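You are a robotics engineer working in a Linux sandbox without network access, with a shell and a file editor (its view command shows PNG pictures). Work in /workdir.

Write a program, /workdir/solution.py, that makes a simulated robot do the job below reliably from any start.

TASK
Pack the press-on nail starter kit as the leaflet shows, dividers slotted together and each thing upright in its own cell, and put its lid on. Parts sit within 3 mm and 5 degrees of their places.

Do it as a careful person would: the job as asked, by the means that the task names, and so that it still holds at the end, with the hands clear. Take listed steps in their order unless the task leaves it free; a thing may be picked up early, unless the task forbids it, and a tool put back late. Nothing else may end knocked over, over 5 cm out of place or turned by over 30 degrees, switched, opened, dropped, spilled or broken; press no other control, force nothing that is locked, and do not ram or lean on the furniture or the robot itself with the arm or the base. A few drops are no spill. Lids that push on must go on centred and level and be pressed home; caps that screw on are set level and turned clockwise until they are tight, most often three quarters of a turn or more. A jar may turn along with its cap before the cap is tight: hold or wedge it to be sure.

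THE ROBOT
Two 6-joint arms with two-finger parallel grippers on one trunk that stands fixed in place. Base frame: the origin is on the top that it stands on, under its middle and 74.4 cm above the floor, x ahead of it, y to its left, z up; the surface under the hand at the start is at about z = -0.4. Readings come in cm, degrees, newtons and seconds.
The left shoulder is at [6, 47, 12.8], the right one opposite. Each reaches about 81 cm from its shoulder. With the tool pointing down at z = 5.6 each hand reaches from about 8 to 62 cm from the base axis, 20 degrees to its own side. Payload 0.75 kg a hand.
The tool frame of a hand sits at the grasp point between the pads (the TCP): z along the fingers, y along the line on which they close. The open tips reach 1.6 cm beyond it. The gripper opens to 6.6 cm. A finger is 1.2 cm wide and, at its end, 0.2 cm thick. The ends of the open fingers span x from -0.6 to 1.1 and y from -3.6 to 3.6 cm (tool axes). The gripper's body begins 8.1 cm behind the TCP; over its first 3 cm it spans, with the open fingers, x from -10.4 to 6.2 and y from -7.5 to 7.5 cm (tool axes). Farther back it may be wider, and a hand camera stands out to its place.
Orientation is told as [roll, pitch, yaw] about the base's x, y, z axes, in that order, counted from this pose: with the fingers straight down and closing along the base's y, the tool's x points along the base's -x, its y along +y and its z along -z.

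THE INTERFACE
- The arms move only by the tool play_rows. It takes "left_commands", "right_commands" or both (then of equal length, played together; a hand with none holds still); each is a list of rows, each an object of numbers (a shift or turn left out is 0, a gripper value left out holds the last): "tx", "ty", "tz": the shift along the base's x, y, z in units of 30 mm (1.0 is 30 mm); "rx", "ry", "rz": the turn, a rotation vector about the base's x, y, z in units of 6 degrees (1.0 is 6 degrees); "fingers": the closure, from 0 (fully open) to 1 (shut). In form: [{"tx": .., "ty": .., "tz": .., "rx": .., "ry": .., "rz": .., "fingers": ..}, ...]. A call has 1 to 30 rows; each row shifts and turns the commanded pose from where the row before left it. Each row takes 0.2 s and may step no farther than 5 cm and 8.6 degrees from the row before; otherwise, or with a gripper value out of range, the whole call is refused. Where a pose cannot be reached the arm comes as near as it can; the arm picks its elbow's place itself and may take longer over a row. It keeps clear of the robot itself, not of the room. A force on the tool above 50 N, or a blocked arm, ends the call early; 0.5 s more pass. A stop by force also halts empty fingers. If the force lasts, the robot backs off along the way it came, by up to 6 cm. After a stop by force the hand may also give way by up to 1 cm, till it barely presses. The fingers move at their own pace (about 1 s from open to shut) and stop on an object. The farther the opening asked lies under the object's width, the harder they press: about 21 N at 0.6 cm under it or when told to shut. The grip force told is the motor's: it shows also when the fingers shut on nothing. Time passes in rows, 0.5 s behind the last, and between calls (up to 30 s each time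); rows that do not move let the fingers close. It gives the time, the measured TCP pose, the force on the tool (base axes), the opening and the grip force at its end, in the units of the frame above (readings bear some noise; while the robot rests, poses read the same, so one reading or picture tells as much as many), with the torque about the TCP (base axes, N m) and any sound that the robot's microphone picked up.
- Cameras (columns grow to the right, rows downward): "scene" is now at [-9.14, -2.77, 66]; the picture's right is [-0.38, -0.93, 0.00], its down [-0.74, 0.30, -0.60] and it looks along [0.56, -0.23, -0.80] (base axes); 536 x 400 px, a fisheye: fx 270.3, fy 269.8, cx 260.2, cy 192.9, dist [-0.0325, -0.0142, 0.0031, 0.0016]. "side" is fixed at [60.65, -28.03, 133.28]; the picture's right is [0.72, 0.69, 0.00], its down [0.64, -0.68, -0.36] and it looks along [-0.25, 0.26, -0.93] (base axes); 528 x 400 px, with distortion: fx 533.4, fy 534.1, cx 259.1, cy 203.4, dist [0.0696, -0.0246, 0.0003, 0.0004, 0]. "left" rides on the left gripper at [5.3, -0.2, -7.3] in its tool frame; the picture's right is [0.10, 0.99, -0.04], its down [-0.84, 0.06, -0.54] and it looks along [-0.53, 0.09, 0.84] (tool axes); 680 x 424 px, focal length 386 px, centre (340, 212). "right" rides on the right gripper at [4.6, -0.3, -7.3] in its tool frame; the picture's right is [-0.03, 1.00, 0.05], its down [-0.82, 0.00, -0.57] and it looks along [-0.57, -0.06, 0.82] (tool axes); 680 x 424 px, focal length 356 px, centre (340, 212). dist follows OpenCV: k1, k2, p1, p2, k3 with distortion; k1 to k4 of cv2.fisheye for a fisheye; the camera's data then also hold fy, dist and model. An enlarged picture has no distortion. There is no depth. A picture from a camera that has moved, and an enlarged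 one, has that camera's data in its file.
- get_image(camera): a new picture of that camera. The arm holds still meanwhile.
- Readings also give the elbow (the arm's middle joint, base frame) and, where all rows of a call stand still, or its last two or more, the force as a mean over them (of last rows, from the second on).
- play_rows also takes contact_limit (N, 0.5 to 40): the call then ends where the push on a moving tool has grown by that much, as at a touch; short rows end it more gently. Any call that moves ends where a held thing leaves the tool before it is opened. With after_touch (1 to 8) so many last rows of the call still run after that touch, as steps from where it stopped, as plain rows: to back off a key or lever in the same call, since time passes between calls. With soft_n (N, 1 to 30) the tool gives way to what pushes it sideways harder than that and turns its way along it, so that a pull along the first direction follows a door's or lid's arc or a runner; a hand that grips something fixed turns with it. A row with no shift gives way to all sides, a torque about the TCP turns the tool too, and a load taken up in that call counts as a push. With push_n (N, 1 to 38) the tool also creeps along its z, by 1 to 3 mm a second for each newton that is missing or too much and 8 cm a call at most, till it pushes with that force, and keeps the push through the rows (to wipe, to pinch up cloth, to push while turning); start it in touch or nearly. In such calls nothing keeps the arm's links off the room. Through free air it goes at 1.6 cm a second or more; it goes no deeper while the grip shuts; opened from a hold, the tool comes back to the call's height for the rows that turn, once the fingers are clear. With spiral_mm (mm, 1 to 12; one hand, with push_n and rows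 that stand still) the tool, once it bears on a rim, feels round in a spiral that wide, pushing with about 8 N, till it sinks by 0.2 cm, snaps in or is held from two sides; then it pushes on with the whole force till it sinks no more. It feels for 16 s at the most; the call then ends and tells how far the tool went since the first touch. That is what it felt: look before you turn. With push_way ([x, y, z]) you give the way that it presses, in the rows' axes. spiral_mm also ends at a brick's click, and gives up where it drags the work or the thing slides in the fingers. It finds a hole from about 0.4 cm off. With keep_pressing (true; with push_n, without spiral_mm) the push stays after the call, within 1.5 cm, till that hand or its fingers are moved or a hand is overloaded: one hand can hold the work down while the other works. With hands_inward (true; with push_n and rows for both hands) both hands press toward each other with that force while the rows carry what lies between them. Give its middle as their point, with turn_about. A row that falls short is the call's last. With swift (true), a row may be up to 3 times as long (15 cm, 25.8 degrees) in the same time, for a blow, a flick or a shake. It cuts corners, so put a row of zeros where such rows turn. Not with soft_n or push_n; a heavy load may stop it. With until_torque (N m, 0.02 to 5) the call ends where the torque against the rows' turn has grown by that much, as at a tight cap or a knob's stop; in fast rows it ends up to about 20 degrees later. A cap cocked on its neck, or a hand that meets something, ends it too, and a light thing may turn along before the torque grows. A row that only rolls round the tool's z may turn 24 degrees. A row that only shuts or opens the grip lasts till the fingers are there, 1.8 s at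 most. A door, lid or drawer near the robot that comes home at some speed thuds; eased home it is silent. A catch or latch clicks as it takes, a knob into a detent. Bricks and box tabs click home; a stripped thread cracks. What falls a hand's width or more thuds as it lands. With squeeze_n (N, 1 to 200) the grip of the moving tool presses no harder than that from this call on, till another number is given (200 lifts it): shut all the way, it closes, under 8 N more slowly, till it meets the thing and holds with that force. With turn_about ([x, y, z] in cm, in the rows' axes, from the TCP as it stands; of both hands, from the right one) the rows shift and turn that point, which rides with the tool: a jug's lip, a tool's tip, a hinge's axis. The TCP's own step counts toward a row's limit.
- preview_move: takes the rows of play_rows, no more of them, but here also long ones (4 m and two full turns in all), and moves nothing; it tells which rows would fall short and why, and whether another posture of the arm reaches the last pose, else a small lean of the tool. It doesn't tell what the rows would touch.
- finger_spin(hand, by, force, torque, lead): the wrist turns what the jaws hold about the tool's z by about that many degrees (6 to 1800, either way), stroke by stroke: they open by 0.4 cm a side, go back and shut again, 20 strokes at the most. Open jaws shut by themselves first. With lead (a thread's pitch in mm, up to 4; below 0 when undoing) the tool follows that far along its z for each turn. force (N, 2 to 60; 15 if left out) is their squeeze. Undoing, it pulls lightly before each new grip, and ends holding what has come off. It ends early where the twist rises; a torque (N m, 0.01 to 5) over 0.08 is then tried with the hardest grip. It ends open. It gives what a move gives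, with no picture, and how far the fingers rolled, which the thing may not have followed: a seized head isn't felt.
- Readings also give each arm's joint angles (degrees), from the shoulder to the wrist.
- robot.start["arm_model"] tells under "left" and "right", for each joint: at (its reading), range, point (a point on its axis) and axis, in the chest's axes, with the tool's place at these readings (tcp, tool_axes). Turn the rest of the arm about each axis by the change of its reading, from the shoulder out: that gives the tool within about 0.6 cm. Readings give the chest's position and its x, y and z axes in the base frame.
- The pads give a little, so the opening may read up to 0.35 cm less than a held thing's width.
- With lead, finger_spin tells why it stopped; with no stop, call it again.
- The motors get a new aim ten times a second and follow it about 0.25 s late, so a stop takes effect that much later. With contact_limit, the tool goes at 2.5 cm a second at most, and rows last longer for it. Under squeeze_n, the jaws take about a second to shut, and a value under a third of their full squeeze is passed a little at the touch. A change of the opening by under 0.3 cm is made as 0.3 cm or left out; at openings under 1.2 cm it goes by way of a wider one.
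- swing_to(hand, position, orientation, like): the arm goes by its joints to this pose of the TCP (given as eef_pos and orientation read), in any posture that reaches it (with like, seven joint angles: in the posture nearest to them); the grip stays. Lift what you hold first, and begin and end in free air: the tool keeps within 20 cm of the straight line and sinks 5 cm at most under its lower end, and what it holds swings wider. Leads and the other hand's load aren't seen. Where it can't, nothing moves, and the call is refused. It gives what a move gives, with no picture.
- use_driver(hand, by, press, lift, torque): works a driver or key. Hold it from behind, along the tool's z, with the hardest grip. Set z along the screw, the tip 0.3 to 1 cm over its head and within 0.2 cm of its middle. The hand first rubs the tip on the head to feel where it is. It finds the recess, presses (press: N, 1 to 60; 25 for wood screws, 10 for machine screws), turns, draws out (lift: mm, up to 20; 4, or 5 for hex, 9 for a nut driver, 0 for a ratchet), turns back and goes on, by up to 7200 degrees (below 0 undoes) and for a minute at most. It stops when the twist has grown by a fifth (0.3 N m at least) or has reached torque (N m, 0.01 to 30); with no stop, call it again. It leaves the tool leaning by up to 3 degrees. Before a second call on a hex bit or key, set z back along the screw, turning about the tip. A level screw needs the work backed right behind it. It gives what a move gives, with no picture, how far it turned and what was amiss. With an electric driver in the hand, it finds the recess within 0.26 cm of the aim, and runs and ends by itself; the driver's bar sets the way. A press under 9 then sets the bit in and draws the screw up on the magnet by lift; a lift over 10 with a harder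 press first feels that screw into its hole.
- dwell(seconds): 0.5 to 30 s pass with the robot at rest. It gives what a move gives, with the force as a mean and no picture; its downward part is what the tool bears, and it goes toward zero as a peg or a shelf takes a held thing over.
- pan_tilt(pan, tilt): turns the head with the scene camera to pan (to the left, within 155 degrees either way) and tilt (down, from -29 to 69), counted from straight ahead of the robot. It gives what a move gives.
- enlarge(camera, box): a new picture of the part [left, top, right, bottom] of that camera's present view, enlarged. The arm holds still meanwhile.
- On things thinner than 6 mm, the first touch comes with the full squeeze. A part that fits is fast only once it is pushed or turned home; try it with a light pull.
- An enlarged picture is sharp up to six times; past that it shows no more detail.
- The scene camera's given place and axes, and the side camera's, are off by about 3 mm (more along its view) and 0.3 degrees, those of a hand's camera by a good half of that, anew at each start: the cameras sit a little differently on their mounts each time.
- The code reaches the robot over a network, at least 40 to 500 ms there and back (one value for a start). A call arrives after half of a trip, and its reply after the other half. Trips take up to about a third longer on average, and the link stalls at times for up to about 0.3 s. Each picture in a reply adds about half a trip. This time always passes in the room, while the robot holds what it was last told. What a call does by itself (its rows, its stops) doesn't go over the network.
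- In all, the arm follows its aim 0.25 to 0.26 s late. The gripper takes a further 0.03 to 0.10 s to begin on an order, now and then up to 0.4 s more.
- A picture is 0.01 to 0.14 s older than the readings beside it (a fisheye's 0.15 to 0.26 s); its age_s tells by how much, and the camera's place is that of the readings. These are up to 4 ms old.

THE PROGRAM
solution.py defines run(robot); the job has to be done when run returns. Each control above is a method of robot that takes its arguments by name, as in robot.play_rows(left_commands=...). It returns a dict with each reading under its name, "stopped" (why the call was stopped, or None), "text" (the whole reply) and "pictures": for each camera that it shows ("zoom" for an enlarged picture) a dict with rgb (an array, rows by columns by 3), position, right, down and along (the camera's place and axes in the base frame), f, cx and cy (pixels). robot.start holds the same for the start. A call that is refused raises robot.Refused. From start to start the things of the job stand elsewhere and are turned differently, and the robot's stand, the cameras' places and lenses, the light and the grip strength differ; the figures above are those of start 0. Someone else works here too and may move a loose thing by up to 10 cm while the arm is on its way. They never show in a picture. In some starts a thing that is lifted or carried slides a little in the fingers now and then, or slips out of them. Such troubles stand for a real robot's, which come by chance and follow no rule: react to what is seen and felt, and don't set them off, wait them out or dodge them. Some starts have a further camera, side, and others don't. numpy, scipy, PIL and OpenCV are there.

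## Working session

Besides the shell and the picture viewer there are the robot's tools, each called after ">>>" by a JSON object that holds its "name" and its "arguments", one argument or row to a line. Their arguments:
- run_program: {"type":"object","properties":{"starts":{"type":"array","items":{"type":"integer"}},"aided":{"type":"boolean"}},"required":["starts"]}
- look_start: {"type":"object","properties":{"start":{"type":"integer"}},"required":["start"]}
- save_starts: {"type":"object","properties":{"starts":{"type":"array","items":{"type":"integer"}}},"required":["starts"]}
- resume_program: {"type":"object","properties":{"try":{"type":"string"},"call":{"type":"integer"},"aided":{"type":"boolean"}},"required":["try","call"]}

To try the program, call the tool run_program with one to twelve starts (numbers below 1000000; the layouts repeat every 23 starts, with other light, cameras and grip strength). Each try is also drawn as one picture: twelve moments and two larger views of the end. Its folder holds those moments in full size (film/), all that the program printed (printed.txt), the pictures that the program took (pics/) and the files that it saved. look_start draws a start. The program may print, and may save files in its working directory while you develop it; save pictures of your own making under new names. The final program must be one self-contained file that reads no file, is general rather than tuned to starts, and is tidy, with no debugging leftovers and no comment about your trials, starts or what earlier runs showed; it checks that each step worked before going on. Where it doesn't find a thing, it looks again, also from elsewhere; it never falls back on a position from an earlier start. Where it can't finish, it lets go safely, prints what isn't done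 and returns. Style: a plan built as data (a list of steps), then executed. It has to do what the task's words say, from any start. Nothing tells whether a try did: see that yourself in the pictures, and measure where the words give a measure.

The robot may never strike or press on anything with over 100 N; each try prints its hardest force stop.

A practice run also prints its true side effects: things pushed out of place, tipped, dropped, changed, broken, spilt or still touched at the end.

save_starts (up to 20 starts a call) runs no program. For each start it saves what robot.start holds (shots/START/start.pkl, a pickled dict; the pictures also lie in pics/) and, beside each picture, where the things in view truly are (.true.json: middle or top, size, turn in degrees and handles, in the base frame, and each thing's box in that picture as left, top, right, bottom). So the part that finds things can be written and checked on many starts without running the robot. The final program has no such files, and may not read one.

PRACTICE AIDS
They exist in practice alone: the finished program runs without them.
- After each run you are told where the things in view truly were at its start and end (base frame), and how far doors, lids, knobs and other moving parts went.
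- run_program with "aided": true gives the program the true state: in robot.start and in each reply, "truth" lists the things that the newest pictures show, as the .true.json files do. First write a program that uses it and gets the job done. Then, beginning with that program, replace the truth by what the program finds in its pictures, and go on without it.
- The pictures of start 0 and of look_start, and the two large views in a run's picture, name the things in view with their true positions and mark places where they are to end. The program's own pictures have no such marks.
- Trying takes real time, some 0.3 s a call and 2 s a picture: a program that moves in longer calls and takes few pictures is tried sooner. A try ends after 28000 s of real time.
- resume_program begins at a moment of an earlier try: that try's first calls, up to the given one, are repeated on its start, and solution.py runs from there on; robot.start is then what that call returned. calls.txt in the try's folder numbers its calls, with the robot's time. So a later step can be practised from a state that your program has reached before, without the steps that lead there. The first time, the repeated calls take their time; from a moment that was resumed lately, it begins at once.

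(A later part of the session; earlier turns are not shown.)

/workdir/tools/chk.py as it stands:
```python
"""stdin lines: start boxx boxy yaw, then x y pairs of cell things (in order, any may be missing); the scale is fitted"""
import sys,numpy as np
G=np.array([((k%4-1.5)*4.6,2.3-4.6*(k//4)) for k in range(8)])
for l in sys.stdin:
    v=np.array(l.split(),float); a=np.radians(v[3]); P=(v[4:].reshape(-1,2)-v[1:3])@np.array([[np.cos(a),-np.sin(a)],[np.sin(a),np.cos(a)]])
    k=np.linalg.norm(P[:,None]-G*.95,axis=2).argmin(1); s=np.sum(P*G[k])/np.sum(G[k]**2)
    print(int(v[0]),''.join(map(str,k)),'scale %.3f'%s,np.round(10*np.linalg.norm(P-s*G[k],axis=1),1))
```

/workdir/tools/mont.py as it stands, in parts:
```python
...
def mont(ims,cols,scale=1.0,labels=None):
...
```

>>> {"name": "run_program", "arguments": {
  "starts": [150,151,152,153,154,155,156,157,158,159]
}}

```text
start 150: the program ran to its end; ended at 977 s after 649 calls; force stops 0; side effects: none; picture: runs/030_start150/film.png
truly, at the start (base frame, cm): starter kit box middle [34.3, 2.7, 2.6], turned -62.0 degrees; long divider middle [19.0, 24.7, 1.6], turned 101.0 degrees; short divider middle [24.5, 22.6, 1.6], turned -103.0 degrees; upper tier middle [46.4, -23.7, 1.5], turned 104.0 degrees; short divider middle [26.5, 33.3, 1.6], turned -79.0 degrees; short divider middle [27.6, 22.5, 1.6], turned 56.0 degrees; bow lid middle [35.1, -25.6, 1.9], turned 104.0 degrees; mini glue bottle middle [41.3, 21.5, 2.7], turned -79.0 degrees; mini oil bottle middle [52.1, 35.0, 2.1], turned -88.0 degrees; mini buffer block middle [37.3, 25.9, 2.7], turned -91.0 degrees; mini lotion bottle middle [38.0, 39.4, 2.7], turned -79.0 degrees; base coat bottle middle [34.2, 21.1, 2.7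], turned -56.0 degrees; top coat bottle middle [31.6, 38.2, 2.7], turned -79.0 degrees; mini remover bottle middle [39.1, 33.5, 2.7], turned -79.0 degrees; glitter vial middle [32.6, 27.9, 2.7], turned 112.0 degrees; nail case middle [22.6, -2.4, 1.0], turned -88.0 degrees
truly, at the end (base frame, cm): starter kit box middle [35.6, 2.5, 2.6], turned -59.0 degrees; long divider middle [35.7, 2.5, 1.4], turned -59.0 degrees; short divider middle [38.0, -1.3, 1.4], turned -149.0 degrees; upper tier middle [35.7, 2.5, 6.7], turned 121.0 degrees; short divider middle [33.4, 6.2, 1.4], turned -149.0 degrees; short divider middle [35.7, 2.5, 1.4], turned 31.0 degrees; bow lid middle [35.6, 2.4, 8.4], turned 121.0 degrees; mini glue bottle middle [34.4, 9.3, 2.5], turned -48.0 degrees; mini oil bottle middle [36.5, 5.5, 2.5], turned -130.0 degrees; mini buffer block middle [38.6, 1.7, 2.5], turned -59.0 degrees; mini lotion bottle middle [41.0, -2.1, 2.5], turned -110.0 degrees; base coat bottle middle [30.4, 7.0, 2.5], turned -71.0 degrees; top coat bottle middle [32.7, 3.3, 2.5], turned -63.0 degrees; mini remover bottle middle [34.9, -0.5, 2.5], turned -19.0 degrees; glitter vial middle [37.2, -4.2, 2.5], turned -171.0 degrees; nail case middle [33.5, 6.2, 6.9], turned -59.0 degrees

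start 151: the program ran to its end; ended at 988 s after 653 calls; force stops 0; side effects: none; picture: runs/030_start151/film.png
truly, at the start (base frame, cm): starter kit box middle [38.7, 1.1, 2.8], turned -93.0 degrees; long divider middle [28.7, 25.3, 1.7], turned 81.0 degrees; short divider middle [32.6, 20.2, 1.7], turned 81.0 degrees; upper tier middle [25.7, -25.5, 1.7], turned -89.0 degrees; short divider middle [39.1, 31.2, 1.7], turned -99.0 degrees; short divider middle [37.2, 19.4, 1.7], turned 81.0 degrees; bow lid middle [40.4, -25.3, 2.1], turned -95.0 degrees; mini glue bottle middle [49.6, 14.3, 2.9], turned -99.0 degrees; mini oil bottle middle [42.2, 26.8, 2.9], turned -107.0 degrees; mini buffer block middle [42.0, 15.7, 2.9], turned -70.0 degrees; mini lotion bottle middle [52.6, 33.2, 2.9], turned -99.0 degrees; base coat bottle middle [45.1, 21.7, 2.9], turned 122.0 degrees; top coat bottle middle [46.0, 34.2, 2.9], turned -99.0 degrees; mini remover bottle middle [63.6, 24.0, 2.3], turned -71.0 degrees; glitter vial middle [49.4, 18.9, 2.9], turned -77.0 degrees; nail case middle [25.1, 6.5, 1.1], turned -101.0 degrees
truly, at the end (base frame, cm): starter kit box middle [39.5, 0.8, 2.8], turned -93.0 degrees; long divider middle [39.6, 0.8, 1.5], turned 87.0 degrees; short divider middle [39.3, -3.8, 1.5], turned 177.0 degrees; upper tier middle [39.5, 0.8, 7.1], turned -93.0 degrees; short divider middle [39.9, 5.4, 1.5], turned 177.0 degrees; short divider middle [39.6, 0.8, 1.5], turned -3.0 degrees; bow lid middle [39.6, 0.8, 8.8], turned 87.0 degrees; mini glue bottle middle [42.3, 7.6, 2.7], turned -102.0 degrees; mini oil bottle middle [41.9, 3.0, 2.7], turned -147.0 degrees; mini buffer block middle [41.6, -1.7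, 2.7], turned -4.0 degrees; mini lotion bottle middle [41.4, -6.1, 2.7], turned 168.0 degrees; base coat bottle middle [37.8, 7.8, 2.7], turned 119.0 degrees; top coat bottle middle [37.5, 3.1, 2.7], turned -102.0 degrees; mini remover bottle middle [37.2, -1.2, 2.7], turned -60.0 degrees; glitter vial middle [36.9, -5.9, 2.7], turned -65.0 degrees; nail case middle [39.8, 5.3, 7.3], turned -94.0 degrees

start 152: the program ran to its end; ended at 880 s after 626 calls; force stops 0; side effects: none; picture: runs/030_start152/film.png
truly, at the start (base frame, cm): starter kit box middle [31.1, -1.2, 2.3], turned -108.0 degrees; long divider middle [19.7, 23.1, 1.3], turned 89.0 degrees; short divider middle [23.2, 19.4, 1.3], turned 87.0 degrees; upper tier middle [37.1, -24.1, 1.3], turned 84.0 degrees; short divider middle [29.0, 30.2, 1.3], turned -91.0 degrees; short divider middle [28.3, 19.2, 1.3], turned -129.0 degrees; bow lid middle [24.1, -25.0, 1.7], turned 89.0 degrees; mini glue bottle middle [41.3, 15.3, 2.4], turned -91.0 degrees; mini oil bottle middle [35.0, 27.8, 2.4], turned -91.0 degrees; mini buffer block middle [35.6, 17.1, 2.4], turned 89.0 degrees; mini lotion bottle middle [56.4, 25.1, 1.8], turned -97.0 degrees; base coat bottle middle [42.2, 22.2, 2.4], turned 117.0 degrees; top coat bottle middle [35.2, 34.0, 2.4], turned -91.0 degrees; mini remover bottle middle [40.3, 26.5, 2.4], turned 78.0 degrees; glitter vial middle [35.6, 22.1, 2.4], turned 105.0 degrees; nail case middle [17.2, -4.8, 0.6], turned -88.0 degrees
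truly, at the end (base frame, cm): starter kit box middle [31.0, -1.3, 2.3], turned -107.0 degrees; long divider middle [31.0, -1.3, 1.1], turned 73.0 degrees; short divider middle [29.6, -5.5, 1.1], turned -17.0 degrees; upper tier middle [31.1, -1.2, 6.5], turned 72.0 degrees; short divider middle [32.4, 2.9, 1.1], turned 162.0 degrees; bow lid middle [31.1, -1.3, 8.2], turned -108.0 degrees; mini glue bottle middle [35.3, 4.4, 2.2], turned -116.0 degrees; mini oil bottle middle [33.9, 0.2, 2.2], turned -108.0 degrees; mini buffer block middle [32.6, -4.1, 2.2], turned 72.0 degrees; mini lotion bottle middle [31.2, -8.3, 2.2], turned -144.0 degrees; base coat bottle middle [30.9, 5.7, 2.2], turned 39.0 degrees; top coat bottle middle [29.7, 1.6, 2.2], turned -94.0 degrees; mini remover bottle middle [28.4, -2.8, 2.2], turned 59.0 degrees; glitter vial middle [27.0, -6.9, 2.2], turned 162.0 degrees; nail case middle [32.4, 2.8, 6.7], turned -108.0 degrees; nail case middle [29.8, -5.3, 6.7], turned -108.0 degrees

start 153: the program ran to its end; ended at 1360 s after 816 calls; force stops 0; side effects: none; picture: runs/030_start153/film.png
truly, at the start (base frame, cm): starter kit box middle [33.9, -5.4, 3.0], turned -104.0 degrees; long divider middle [25.6, 21.2, 1.9], turned 79.0 degrees; short divider middle [30.3, 15.8, 1.9], turned 78.0 degrees; upper tier middle [23.2, -26.6, 1.9], turned 88.0 degrees; short divider middle [36.1, 26.7, 1.9], turned -101.0 degrees; short divider middle [35.1, 14.6, 1.9], turned 72.0 degrees; bow lid middle [35.8, -30.2, 2.3], turned -98.0 degrees; mini glue bottle middle [45.9, 9.6, 3.1], turned -101.0 degrees; mini oil bottle middle [41.8, 23.3, 3.1], turned -101.0 degrees; mini buffer block middle [39.4,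 12.0, 3.1], turned -20.0 degrees; mini lotion bottle middle [49.5, 28.2, 3.1], turned -101.0 degrees; base coat bottle middle [48.3, 15.4, 3.1], turned 14.0 degrees; top coat bottle middle [43.0, 29.5, 3.1], turned -101.0 degrees; mini remover bottle middle [49.1, 22.1, 3.1], turned -74.0 degrees; glitter vial middle [39.3, 17.3, 3.1], turned -151.0 degrees; nail case middle [16.0, -5.8, 1.3], turned -97.0 degrees
truly, at the end (base frame, cm): starter kit box middle [40.0, -4.0, 3.0], turned -102.0 degrees; long divider middle [40.1, -4.0, 1.7], turned 78.0 degrees; short divider middle [39.1, -8.4, 1.7], turned -12.0 degrees; upper tier middle [40.1, -3.9, 7.3], turned 78.0 degrees; short divider middle [41.1, 0.4, 1.7], turned 168.0 degrees; bow lid middle [40.2, -3.9, 9.0], turned 78.0 degrees; mini glue bottle middle [43.9, 2.1, 2.9], turned -100.0 degrees; mini oil bottle middle [42.7, -2.4, 2.9], turned -157.0 degrees; mini buffer block middle [41.8, -6.6, 2.9], turned -12.0 degrees; mini lotion bottle middle [40.7, -11.2, 2.9], turned -157.0 degrees; base coat bottle middle [39.3, 3.1, 2.9], turned 2.0 degrees; top coat bottle middle [38.3, -1.3, 2.9], turned -113.0 degrees; mini remover bottle middle [37.4, -5.7, 2.9], turned -71.0 degrees; glitter vial middle [36.4, -10.2, 2.9], turned -104.0 degrees; nail case middle [41.0, 0.4, 7.5], turned -102.0 degrees; nail case middle [39.1, -8.3, 7.5], turned -103.0 degrees

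start 154: the program ran to its end; ended at 1218 s after 746 calls; force stops 0; side effects: none; picture: runs/030_start154/film.png
truly, at the start (base frame, cm): starter kit box middle [38.0, -13.8, 3.2], turned -81.0 degrees; long divider middle [27.7, 12.6, 2.1], turned 82.0 degrees; short divider middle [31.4, 7.0, 2.1], turned 86.0 degrees; upper tier middle [44.3, -38.4, 2.1], turned 91.0 degrees; short divider middle [36.8, 18.1, 2.1], turned -94.0 degrees; short divider middle [35.7, 7.8, 2.1], turned -58.0 degrees; bow lid middle [30.0, -38.2, 2.4], turned 87.0 degrees; mini glue bottle middle [48.2, 2.7, 3.2], turned -94.0 degrees; mini oil bottle middle [58.0, 11.4, 2.6], turned -87.0 degrees; mini buffer block middle [43.1, 2.7, 3.2], turned -37.0 degrees; mini lotion bottle middle [49.6, 21.1, 3.2], turned -94.0 degrees; base coat bottle middle [38.9, 8.2, 3.2], turned -127.0 degrees; top coat bottle middle [43.1, 21.6, 3.2], turned -94.0 degrees; mini remover bottle middle [49.1, 14.9, 3.2], turned -94.0 degrees; glitter vial middle [47.8, 8.1, 3.2], turned -47.0 degrees; nail case middle [22.5, -18.9, 1.5], turned 88.0 degrees
truly, at the end (base frame, cm): starter kit box middle [38.3, -13.6, 3.2], turned -81.0 degrees; long divider middle [38.4, -13.5, 1.9], turned -81.0 degrees; short divider middle [39.1, -17.9, 1.9], turned 9.0 degrees; upper tier middle [38.4, -13.6, 7.3], turned 99.0 degrees; short divider middle [37.7, -9.2, 1.9], turned -171.0 degrees; short divider middle [38.4, -13.5, 1.9], turned 9.0 degrees; bow lid middle [38.4, -13.6, 9.0], turned 99.0 degrees; mini glue bottle middle [39.5, -6.7, 3.0], turned -87.0 degrees; mini oil bottle middle [40.3, -11.1, 3.0], turned -109.0 degrees; mini buffer block middle [40.8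, -15.4, 3.0], turned -81.0 degrees; mini lotion bottle middle [41.6, -19.7, 3.0], turned -132.0 degrees; base coat bottle middle [35.2, -7.3, 3.0], turned -58.0 degrees; top coat bottle middle [35.9, -11.6, 3.0], turned -40.0 degrees; mini remover bottle middle [36.6, -16.2, 3.0], turned -100.0 degrees; glitter vial middle [37.2, -20.5, 3.0], turned 51.0 degrees; nail case middle [37.7, -9.3, 7.5], turned -81.0 degrees

start 155: the program ran to its end; ended at 1135 s after 732 calls; force stops 0; side effects: none; picture: runs/030_start155/film.png
truly, at the start (base frame, cm): starter kit box middle [29.5, 1.0, 2.9], turned -81.0 degrees; long divider middle [16.4, 20.1, 1.8], turned 106.0 degrees; short divider middle [19.3, 17.7, 1.8], turned 104.0 degrees; upper tier middle [44.0, -23.7, 1.8], turned -82.0 degrees; short divider middle [22.4, 28.9, 1.8], turned -77.0 degrees; short divider middle [24.3, 17.1, 1.8], turned 145.0 degrees; bow lid middle [31.5, -25.8, 2.2], turned 103.0 degrees; mini glue bottle middle [37.9, 17.6, 2.9], turned -77.0 degrees; mini oil bottle middle [28.2, 27.6, 2.9], turned -70.0 degrees; mini buffer block middle [29.5, 17.7, 2.9], turned 118.0 degrees; mini lotion bottle middle [33.8, 35.5, 2.9], turned -77.0 degrees; base coat bottle middle [26.8, 22.2, 2.9], turned 35.0 degrees; top coat bottle middle [27.4, 34.1, 2.9], turned -77.0 degrees; mini remover bottle middle [45.9, 28.4, 2.3], turned 161.0 degrees; glitter vial middle [36.3, 29.1, 2.9], turned -48.0 degrees; nail case middle [21.5, -9.8, 1.2], turned 102.0 degrees
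truly, at the end (base frame, cm): starter kit box middle [30.2, 1.3, 2.9], turned -82.0 degrees; long divider middle [30.2, 1.3, 1.6], turned 98.0 degrees; short divider middle [30.8, -3.1, 1.6], turned -172.0 degrees; upper tier middle [30.1, 1.3, 7.0], turned -82.0 degrees; short divider middle [29.6, 5.6, 1.6], turned -172.0 degrees; bow lid middle [30.2, 1.4, 8.7], turned 98.0 degrees; mini glue bottle middle [31.5, 8.2, 2.7], turned -69.0 degrees; mini oil bottle middle [32.1, 3.8, 2.7], turned -63.0 degrees; mini buffer block middle [32.6, -0.6, 2.7], turned 97.0 degrees; mini lotion bottle middle [33.2, -4.9, 2.7], turned -129.0 degrees; base coat bottle middle [27.2, 7.4, 2.7], turned -3.0 degrees; top coat bottle middle [27.7, 3.3, 2.7], turned -84.0 degrees; mini remover bottle middle [28.4, -1.2, 2.7], turned 156.0 degrees; glitter vial middle [28.9, -5.6, 2.7], turned -10.0 degrees; nail case middle [29.6, 5.6, 7.2], turned -82.0 degrees; nail case middle [30.7, -2.9, 7.2], turned -82.0 degrees

start 156: the program ran to its end; ended at 959 s after 667 calls; force stops 0; side effects: none; picture: runs/030_start156/film.png
truly, at the start (base frame, cm): starter kit box middle [34.1, -5.0, 2.3], turned -90.0 degrees; long divider middle [17.9, 17.6, 1.2], turned -85.0 degrees; short divider middle [22.9, 13.5, 1.2], turned 95.0 degrees; upper tier middle [40.1, -30.1, 1.2], turned 93.0 degrees; short divider middle [26.6, 25.8, 1.2], turned -85.0 degrees; short divider middle [28.5, 14.8, 1.2], turned 100.0 degrees; bow lid middle [27.4, -30.7, 1.6], turned 92.0 degrees; mini glue bottle middle [40.9, 11.8, 2.4], turned -85.0 degrees; mini oil bottle middle [33.1, 24.0, 2.4], turned -85.0 degrees; mini buffer block middle [34.6, 17.6, 2.4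], turned 161.0 degrees; mini lotion bottle middle [39.3, 30.9, 2.4], turned -85.0 degrees; base coat bottle middle [33.3, 10.4, 2.4], turned -160.0 degrees; top coat bottle middle [32.6, 30.4, 2.4], turned -85.0 degrees; mini remover bottle middle [51.9, 24.0, 1.8], turned -97.0 degrees; glitter vial middle [41.2, 21.0, 2.4], turned -118.0 degrees; nail case middle [18.3, -0.6, 0.5], turned 95.0 degrees
truly, at the end (base frame, cm): starter kit box middle [34.9, -5.0, 2.3], turned -91.0 degrees; long divider middle [34.9, -5.0, 1.0], turned -91.0 degrees; short divider middle [34.8, -9.5, 1.0], turned -1.0 degrees; upper tier middle [34.8, -5.0, 6.6], turned 89.0 degrees; short divider middle [35.0, -0.4, 1.0], turned 179.0 degrees; short divider middle [34.9, -5.0, 1.0], turned 180.0 degrees; bow lid middle [34.8, -5.0, 8.3], turned 90.0 degrees; mini glue bottle middle [37.4, 1.9, 2.2], turned -85.0 degrees; mini oil bottle middle [37.2, -2.7, 2.2], turned -114.0 degrees; mini buffer block middle [37.1, -7.2, 2.2], turned 179.0 degrees; base coat bottle middle [32.8, 2.0, 2.2], turned -160.0 degrees; top coat bottle middle [32.7, -2.6, 2.2], turned -26.0 degrees; nail case middle [34.8, -0.6, 6.8], turned -91.0 degrees; nail case middle [34.8, -9.6, 6.8], turned -91.0 degrees; kit tops tray middle [33.2, -30.9, -0.4], turned -89.0 degrees; kit goods tray middle [29.6, 20.5, -0.2], turned -85.0 degrees

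start 157: the program ran to its end; ended at 954 s after 677 calls; force stops 0; side effects: none; picture: runs/030_start157/film.png
truly, at the start (base frame, cm): starter kit box middle [33.5, -2.7, 3.0], turned -108.0 degrees; long divider middle [25.8, 22.5, 1.9], turned 81.0 degrees; short divider middle [30.4, 17.3, 1.9], turned 78.0 degrees; upper tier middle [22.3, -27.4, 1.9], turned -96.0 degrees; short divider middle [35.8, 28.0, 1.9], turned -99.0 degrees; short divider middle [35.1, 18.0, 1.9], turned 90.0 degrees; bow lid middle [36.8, -28.0, 2.3], turned -99.0 degrees; mini glue bottle middle [45.7, 11.9, 3.0], turned -99.0 degrees; mini oil bottle middle [42.8, 24.3, 3.0], turned -105.0 degrees; mini buffer block middle [40.6, 20.7, 3.0], turned -32.0 degrees; mini lotion bottle middle [48.2, 19.3, 3.0], turned 121.0 degrees; base coat bottle middle [39.3, 13.0, 3.0], turned 16.0 degrees; top coat bottle middle [42.3, 30.9, 3.0], turned -99.0 degrees; mini remover bottle middle [47.6, 23.8, 3.0], turned -99.0 degrees; glitter vial middle [58.3, 19.4, 2.4], turned -96.0 degrees; nail case middle [21.1, 3.7, 1.4], turned 89.0 degrees
truly, at the end (base frame, cm): starter kit box middle [34.0, -3.3, 3.0], turned -111.0 degrees; long divider middle [34.0, -3.3, 1.7], turned 69.0 degrees; upper tier middle [34.0, -3.3, 7.1], turned -111.0 degrees; short divider middle [35.6, 0.7, 1.7], turned 159.0 degrees; short divider middle [32.4, -7.3, 1.7], turned -21.0 degrees; bow lid middle [34.0, -3.4, 8.7], turned 69.0 degrees; mini glue bottle middle [38.3, 2.0, 2.8], turned -121.0 degrees; mini buffer block middle [35.3, -6.0, 2.8], turned -111.0 degrees; mini lotion bottle middle [33.7, -10.2, 2.8], turned 56.0 degrees; base coat bottle middle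 [34.5, 3.5, 2.8], turned -5.0 degrees; top coat bottle middle [32.9, -0.5, 2.8], turned -120.0 degrees; mini remover bottle middle [31.2, -4.5, 2.8], turned -120.0 degrees; glitter vial middle [29.6, -8.6, 2.8], turned -134.0 degrees; nail case middle [35.5, 0.6, 7.3], turned -112.0 degrees; nail case middle [32.5, -7.3, 7.3], turned -111.0 degrees; kit tops tray middle [29.8, -28.2, 0.4], turned -96.0 degrees

start 158: the program ran to its end; ended at 1068 s after 681 calls; force stops 0; side effects: none; picture: runs/030_start158/film.png
truly, at the start (base frame, cm): starter kit box middle [30.6, 0.7, 3.0], turned -93.0 degrees; long divider middle [17.3, 22.9, 1.9], turned 99.0 degrees; short divider middle [21.8, 20.2, 1.9], turned 97.0 degrees; upper tier middle [38.9, -24.1, 1.9], turned 104.0 degrees; short divider middle [24.4, 32.2, 1.9], turned -85.0 degrees; short divider middle [25.5, 20.5, 1.9], turned 95.0 degrees; bow lid middle [26.0, -24.7, 2.3], turned 99.0 degrees; mini glue bottle middle [38.6, 18.7, 3.1], turned -85.0 degrees; mini oil bottle middle [48.5, 30.0, 2.5], turned 175.0 degrees; mini buffer block middle [29.8, 27.6, 3.1], turned -69.0 degrees; mini lotion bottle middle [36.8, 37.4, 3.1], turned -85.0 degrees; base coat bottle middle [31.1, 18.3, 3.1], turned 26.0 degrees; top coat bottle middle [30.2, 36.8, 3.1], turned -85.0 degrees; mini remover bottle middle [37.4, 31.1, 3.1], turned -85.0 degrees; glitter vial middle [39.6, 23.8, 3.1], turned -35.0 degrees; nail case middle [17.8, 5.5, 1.3], turned -83.0 degrees
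truly, at the end (base frame, cm): starter kit box middle [31.3, 0.7, 3.0], turned -93.0 degrees; long divider middle [31.3, 0.7, 1.7], turned 87.0 degrees; short divider middle [31.1, -3.9, 1.7], turned -3.0 degrees; upper tier middle [31.3, 0.7, 7.3], turned 87.0 degrees; short divider middle [31.6, 5.1, 1.7], turned 177.0 degrees; short divider middle [31.4, 0.6, 1.7], turned -3.0 degrees; bow lid middle [31.4, 0.7, 8.9], turned -93.0 degrees; mini glue bottle middle [34.0, 7.2, 2.9], turned -87.0 degrees; mini buffer block middle [33.4, -1.8, 2.9], turned -93.0 degrees; mini lotion bottle middle [33.1, -6.1, 2.9], turned -148.0 degrees; base coat bottle middle [29.5, 7.6, 2.9], turned -22.0 degrees; top coat bottle middle [29.3, 3.0, 2.9], turned -88.0 degrees; mini remover bottle middle [29.1, -1.5, 2.9], turned -86.0 degrees; glitter vial middle [28.7, -5.9, 2.9], turned -54.0 degrees; nail case middle [31.5, 5.0, 7.5], turned -94.0 degrees; nail case middle [31.2, -3.6, 7.5], turned -93.0 degrees

start 159: the program ran to its end; ended at 757 s after 595 calls; force stops 0; side effects: none; picture: runs/030_start159/film.png
truly, at the start (base frame, cm): starter kit box middle [26.1, -1.8, 2.9], turned -102.0 degrees; long divider middle [13.5, 21.0, 1.8], turned 91.0 degrees; short divider middle [19.5, 16.2, 1.8], turned 88.0 degrees; upper tier middle [32.9, -24.6, 1.8], turned 91.0 degrees; short divider middle [22.6, 28.7, 1.8], turned -89.0 degrees; short divider middle [24.4, 16.9, 1.8], turned 89.0 degrees; bow lid middle [20.5, -26.8, 2.2], turned 91.0 degrees; mini glue bottle middle [36.0, 14.0, 3.0], turned -89.0 degrees; mini oil bottle middle [45.1, 24.4, 2.4], turned 114.0 degrees; mini buffer block middle [35.8, 18.8, 3.0], turned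 112.0 degrees; mini lotion bottle middle [35.5, 33.0, 3.0], turned -89.0 degrees; base coat bottle middle [28.6, 14.6, 3.0], turned -141.0 degrees; top coat bottle middle [28.8, 32.9, 3.0], turned -89.0 degrees; mini remover bottle middle [35.7, 26.7, 3.0], turned -89.0 degrees; glitter vial middle [29.3, 19.9, 3.0], turned -100.0 degrees; nail case middle [12.1, -7.8, 1.2], turned 92.0 degrees
truly, at the end (base frame, cm): starter kit box middle [26.2, -2.0, 2.9], turned -103.0 degrees; long divider middle [26.2, -2.0, 1.6], turned 77.0 degrees; short divider middle [25.2, -6.4, 1.6], turned -13.0 degrees; upper tier middle [26.2, -1.9, 7.2], turned 77.0 degrees; short divider middle [27.3, 2.4, 1.6], turned 167.0 degrees; short divider middle [26.2, -2.0, 1.6], turned -13.0 degrees; bow lid middle [26.3, -1.9, 8.9], turned -103.0 degrees; mini glue bottle middle [30.1, 4.2, 2.8], turned -102.0 degrees; mini oil bottle middle [28.9, -0.3, 2.8], turned 118.0 degrees; mini buffer block middle [27.9, -4.6, 2.8], turned 77.0 degrees; mini lotion bottle middle [26.9, -9.1, 2.8], turned -161.0 degrees; base coat bottle middle [25.5, 5.2, 2.8], turned 162.0 degrees; top coat bottle middle [24.6, 0.8, 2.8], turned -87.0 degrees; mini remover bottle middle [23.6, -3.8, 2.8], turned -102.0 degrees; glitter vial middle [22.5, -8.1, 2.8], turned -53.0 degrees; nail case middle [27.1, 2.5, 7.4], turned -103.0 degrees
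```

```bash
cd /workdir && python3 tools/chk.py <<'E'
150 35.6 2.5 -59 34.4 9.3 36.5 5.5 38.6 1.7 41.0 -2.1 30.4 7.0 32.7 3.3 34.9 -0.5 37.2 -4.2
151 39.5 0.8 -93 42.3 7.6 41.9 3.0 41.6 -1.7 41.4 -6.1 37.8 7.8 37.5 3.1 37.2 -1.2 36.9 -5.9
152 31.0 -1.3 -107 35.3 4.4 33.9 0.2 32.6 -4.1 31.2 -8.3 30.9 5.7 29.7 1.6 28.4 -2.8 27.0 -6.9
153 40.0 -4.0 -102 43.9 2.1 42.7 -2.4 41.8 -6.6 40.7 -11.2 39.3 3.1 38.3 -1.3 37.4 -5.7 36.4 -10.2
154 38.3 -13.6 -81 39.5 -6.7 40.3 -11.1 40.8 -15.4 41.6 -19.7 35.2 -7.3 35.9 -11.6 36.6 -16.2 37.2 -20.5
155 30.2 1.3 -82 31.5 8.2 32.1 3.8 32.6 -0.6 33.2 -4.9 27.2 7.4 27.7 3.3 28.4 -1.2 28.9 -5.6
156 34.9 -5.0 -91 37.4 1.9 37.2 -2.7 37.1 -7.2 32.8 2.0 32.7 -2.6
157 34.0 -3.3 -111 38.3 2.0 35.3 -6.0 33.7 -10.2 34.5 3.5 32.9 -0.5 31.2 -4.5 29.6 -8.6
158 31.3 0.7 -93 34.0 7.2 33.4 -1.8 33.1 -6.1 29.5 7.6 29.3 3.0 29.1 -1.5 28.7 -5.9
159 26.2 -2.0 -103 30.1 4.2 28.9 -0.3 27.9 -4.6 26.9 -9.1 25.5 5.2 24.6 0.8 23.6 -3.8 22.5 -8.1
E
for d in runs/030_*; do echo $d: $(cat $d/printed.txt | head -3); done; ls runs/030_start153 runs/030_start153/film; ls runs/030_start153/pics | wc -l; head -5 runs/030_start153/calls.txt
```

```text
150 01234567 scale 0.953 [3.1 1.5 0.5 1.6 0.7 1.2 0.5 1.1]
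151 01234567 scale 0.989 [2.  0.5 1.2 0.4 2.2 1.8 1.8 0.3]
152 01234567 scale 0.965 [2.3 1.3 1.3 0.3 0.8 2.2 1.7 1.4]
153 01234567 scale 0.985 [2.8 1.5 1.  1.3 1.1 0.5 1.  0.4]
154 01234567 scale 0.961 [0.6 1.7 0.5 1.3 1.5 2.1 1.5 0.5]
155 01234567 scale 0.954 [0.9 0.4 0.8 0.9 1.4 1.3 0.7 0.9]
156 01245 scale 1.002 [0.8 0.6 1.6 1.  0.8]
157 0234567 scale 0.941 [0.5 1.1 0.6 2.  1.4 0.5 0.5]
158 0234567 scale 0.972 [1.4 1.5 0.8 1.2 1.2 1.7 0.3]
159 01234567 scale 0.988 [1.7 0.3 1.3 0.6 0.5 1.3 1.6 0.6]
runs/030_start150:
runs/030_start151:
runs/030_start152:
runs/030_start153:
runs/030_start154:
runs/030_start155:
runs/030_start156:
runs/030_start157:
runs/030_start158:
runs/030_start159:
runs/030_start153:
calls.txt
film
film.png
pics
printed.txt
solution.py

runs/030_start153/film:
00_0s.png
01_61s.png
02_101s.png
03_150s.png
04_214s.png
05_301s.png
06_473s.png
07_654s.png
08_857s.png
09_1006s.png
10_1178s.png
11_1360s.png
752
1 1.6 s pan_tilt
2 2.0 s get_image
3 6.3 s play_rows
4 10.3 s play_rows
5 10.7 s enlarge
```

View /workdir/runs/030_start153/film.png

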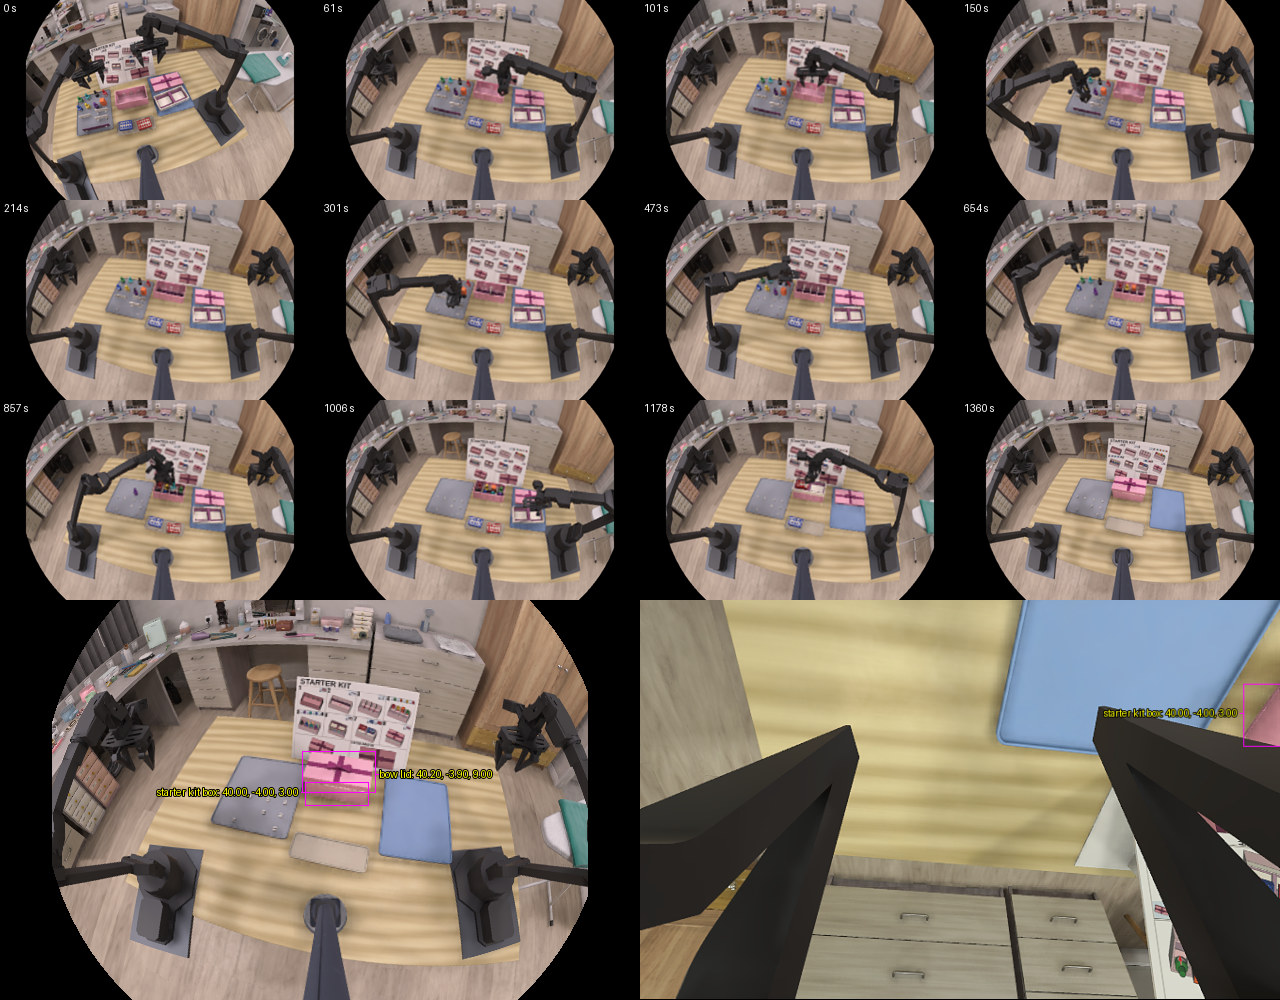

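```bash
cd /workdir && sed -n 1,260p runs/030_start153/calls.txt | awk '{printf "%s:%s:%s  ", $1,$2,substr($4,1,5)} END{print ""}'; ls runs/030_start153/pics | grep -v json | head -140 | tr '\n' ' '; cat tools/mont.py
```

```text
1:1.6:pan_t  2:2.0:get_i  3:6.3:play_  4:10.3:play_  5:10.7:enlar  6:11.3:enlar  7:11.9:enlar  8:12.5:enlar  9:13.2:enlar  10:13.8:enlar  11:14.4:enlar  12:38.8:get_i  13:42.6:play_  14:43.0:enlar  15:43.6:get_i  16:47.3:play_  17:47.6:enlar  18:48.3:get_i  19:55.5:play_  20:55.9:enlar  21:56.5:get_i  22:59.9:play_  23:60.3:enlar  24:61.0:get_i  25:62.8:dwell  26:64.3:dwell  27:68.0:play_  28:68.4:enlar  29:68.9:enlar  30:69.5:enlar  31:70.1:enlar  32:70.7:enlar  33:71.2:enlar  34:71.8:enlar  35:73.8:get_i  36:77.5:play_  37:77.9:enlar  38:78.5:get_i  39:82.1:play_  40:82.4:enlar  41:83.0:get_i  42:90.3:play_  43:90.7:enlar  44:91.3:get_i  45:95.2:play_  46:95.5:enlar  47:96.1:get_i  48:101.1:play_  49:101.4:enlar  50:102.0:get_i  51:103.1:get_i  52:107.5:play_  53:110.9:play_  54:111.2:enlar  55:111.8:get_i  56:115.7:play_  57:116.1:enlar  58:116.7:get_i  59:123.8:play_  60:124.2:enlar  61:124.8:get_i  62:128.2:play_  63:128.6:enlar  64:129.2:get_i  65:133.8:play_  66:134.2:enlar  67:134.8:get_i  68:140.2:play_  69:140.6:enlar  70:141.1:enlar  71:141.7:enlar  72:142.2:enlar  73:142.8:enlar  74:143.4:enlar  75:143.9:enlar  76:145.1:enlar  77:149.8:play_  78:150.2:get_i  79:153.9:play_  80:154.3:get_i  81:158.0:play_  82:158.4:get_i  83:165.0:play_  84:165.3:enlar  85:165.9:get_i  86:168.1:play_  87:169.8:play_  88:171.5:play_  89:172.9:play_  90:175.6:play_  91:175.9:enlar  92:176.5:get_i  93:181.8:play_  94:182.1:enlar  95:182.8:get_i  96:185.1:play_  97:186.8:play_  98:189.5:play_  99:189.9:enlar  100:190.5:get_i  101:192.2:play_  102:193.9:play_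  103:194.3:enlar  104:194.8:get_i  105:197.7:play_  106:199.0:play_  107:203.3:play_  108:205.2:play_  109:205.6:enlar  110:206.2:get_i  111:212.8:play_  112:213.2:enlar  113:213.7:enlar  114:214.3:enlar  115:214.8:enlar  116:215.4:enlar  117:215.9:enlar  118:216.5:enlar  119:217.8:enlar  120:227.9:play_  121:229.1:play_  122:229.4:enlar  123:230.0:get_i  124:232.0:play_  125:233.7:play_  126:235.4:play_  127:236.8:play_  128:239.5:play_  129:239.9:enlar  130:240.5:get_i  131:246.5:play_  132:246.9:enlar  133:247.5:get_i  134:249.5:play_  135:250.6:play_  136:252.3:play_  137:255.6:play_  138:256.1:enlar  139:256.7:get_i  140:258.4:play_  141:259.6:play_  142:261.3:play_  143:261.6:enlar  144:262.2:get_i  145:264.1:play_  146:264.6:enlar  147:265.1:get_i  148:266.6:play_  149:267.7:play_  150:269.4:play_  151:269.7:enlar  152:270.4:get_i  153:271.9:play_  154:273.0:play_  155:274.7:play_  156:275.1:enlar  157:275.7:get_i  158:277.6:play_  159:278.8:play_  160:283.2:play_  161:284.9:play_  162:285.3:enlar  163:285.9:get_i  164:294.1:play_  165:294.4:enlar  166:295.1:get_i  167:297.2:play_  168:298.8:play_  169:300.6:play_  170:301.8:play_  171:304.6:play_  172:304.9:enlar  173:305.5:get_i  174:312.8:play_  175:315.5:play_  176:315.9:enlar  177:316.6:get_i  178:318.3:play_  179:319.9:play_  180:320.3:enlar  181:320.9:get_i  182:322.6:play_  183:323.8:play_  184:327.5:play_  185:329.5:play_  186:329.9:enlar  187:330.5:get_i  188:336.0:play_  189:342.9:play_  190:344.8:play_  191:345.2:enlar  192:345.9:get_i  193:348.3:play_  194:350.0:play_  195:351.7:play_  196:353.0:play_  197:355.7:play_  198:356.1:enlar  199:356.6:get_i  200:363.2:play_  201:363.6:enlar  202:364.1:get_i  203:366.0:play_  204:367.1:play_  205:368.2:play_  206:369.7:play_  207:373.0:play_  208:373.4:enlar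  209:373.9:get_i  210:375.7:play_  211:376.8:play_  212:378.3:play_  213:378.7:enlar  214:379.3:get_i  215:380.8:play_  216:382.5:play_  217:382.9:enlar  218:383.5:get_i  219:385.6:play_  220:386.9:play_  221:390.8:play_  222:392.5:play_  223:392.9:enlar  224:393.4:get_i  225:398.3:play_  226:404.8:play_  227:405.3:enlar  228:405.8:get_i  229:407.9:play_  230:409.6:play_  231:411.3:play_  232:412.6:play_  233:415.3:play_  234:415.7:enlar  235:416.3:get_i  236:422.4:play_  237:422.8:enlar  238:423.4:get_i  239:425.2:play_  240:426.9:play_  241:430.2:play_  242:430.6:enlar  243:431.1:get_i  244:432.9:play_  245:434.8:play_  246:435.1:enlar  247:435.8:get_i  248:437.3:play_  249:438.4:play_  250:439.9:play_  251:440.3:enlar  252:440.9:get_i  253:443.0:play_  254:444.3:play_  255:448.4:play_  256:450.0:play_  257:450.4:enlar  258:451.0:get_i  259:456.0:play_  260:456.5:enlar  
000_left.png 000_right.png 000_scene.png 000_side.png 002_scene.png 006_zoom.png 007_zoom.png 008_zoom.png 009_zoom.png 010_zoom.png 011_zoom.png 012_zoom.png 013_right.png 016_zoom.png 017_right.png 020_zoom.png 021_right.png 024_zoom.png 025_right.png 027_zoom.png 028_right.png 034_zoom.png 035_zoom.png 036_zoom.png 037_zoom.png 038_zoom.png 039_zoom.png 040_zoom.png 041_right.png 044_zoom.png 045_right.png 048_zoom.png 049_right.png 052_zoom.png 053_right.png 055_zoom.png 057_right.png 060_zoom.png 061_right.png 062_left.png 066_zoom.png 067_left.png 070_zoom.png 071_left.png 074_zoom.png 075_left.png 077_zoom.png 078_left.png 081_zoom.png 082_left.png 084_zoom.png 085_zoom.png 087_zoom.png 088_zoom.png 089_zoom.png 090_zoom.png 091_zoom.png 092_zoom.png 095_left.png 097_left.png 100_left.png 102_zoom.png 103_left.png 110_zoom.png 111_left.png 114_zoom.png 115_left.png 119_zoom.png 120_left.png 124_zoom.png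 125_left.png 131_zoom.png 132_left.png 134_zoom.png 135_zoom.png 136_zoom.png 138_zoom.png 139_zoom.png 140_zoom.png 141_zoom.png 142_zoom.png 146_zoom.png 147_left.png 153_zoom.png 155_left.png 157_zoom.png 158_left.png 164_zoom.png 165_left.png 169_zoom.png 170_left.png 172_zoom.png 173_left.png 178_zoom.png 179_left.png 183_zoom.png 184_left.png 190_zoom.png 191_left.png 193_zoom.png 194_left.png 201_zoom.png 202_left.png 205_zoom.png 206_left.png 210_zoom.png 211_left.png 216_zoom.png 217_left.png 222_zoom.png 223_right.png 230_zoom.png 231_right.png 233_zoom.png 234_right.png 240_zoom.png 241_right.png 246_zoom.png 247_right.png 250_zoom.png 251_right.png 256_zoom.png 257_right.png 261_zoom.png 262_left.png 268_zoom.png 269_left.png 272_zoom.png 273_left.png 277_zoom.png 278_left.png 281_zoom.png 282_left.png 286_zoom.png 287_left.png 293_zoom.png 294_left.png 296_zoom.png 297_zoom.png 298_zoom.png import sys,cv2,numpy as np
def mont(ims,cols,scale=1.0,labels=None):
    ims=[cv2.resize(i,None,fx=scale,fy=scale,interpolation=cv2.INTER_AREA if scale<1 else cv2.INTER_CUBIC) for i in ims]
    h=max(i.shape[0] for i in ims); w=max(i.shape[1] for i in ims)
    rows=(len(ims)+cols-1)//cols
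    out=np.zeros((rows*h,cols*w,3),np.uint8)
    for k,i in enumerate(ims):
        out[k//cols*h:k//cols*h+i.shape[0],k%cols*w:k%cols*w+i.shape[1]]=i
        if labels:
            cv2.putText(out,str(labels[k]),(k%cols*w+4,k//cols*h+14),0,.45,(0,0,0),3)
            cv2.putText(out,str(labels[k]),(k%cols*w+4,k//cols*h+14),0,.45,(0,255,255),1)
    return out
if __name__=='__main__':
    cols=int(sys.argv[1]); sc=float(sys.argv[2]); fs=sys.argv[3:]
    cv2.imwrite('/workdir/pics/m.png',mont([cv2.imread(f) for f in fs],cols,sc,[f.split('/')[-1][:-4] for f in fs]))
```

```bash
cd /workdir/runs/030_start153/pics && python3 /workdir/tools/mont.py 4 0.55 006_zoom.png 084_zoom.png 092_zoom.png 102_zoom.png 110_zoom.png 114_zoom.png 115_left.png 119_zoom.png 120_left.png 124_zoom.png 125_left.png 131_zoom.png 132_left.png 134_zoom.png 142_zoom.png 158_left.png && cd /workdir && cp pics/m.png pics/m153a.png && python3 - <<'E'
import cv2,glob,sys
sys.path.insert(0,'tools')
from mont import mont
fs=sorted(glob.glob('runs/030_start153/film/*.png'))[1:]
ims=[cv2.imread(f) for f in fs]
print(ims[0].shape)
h,w=ims[0].shape[:2]
cv2.imwrite('pics/m153b.png',mont([i[int(.25*h):int(.7*h),int(.35*w):int(.7*w)] for i in ims],4,2*400/h,[f.split('/')[-1] for f in fs]))
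E
```

```text
(400, 640, 3)
```

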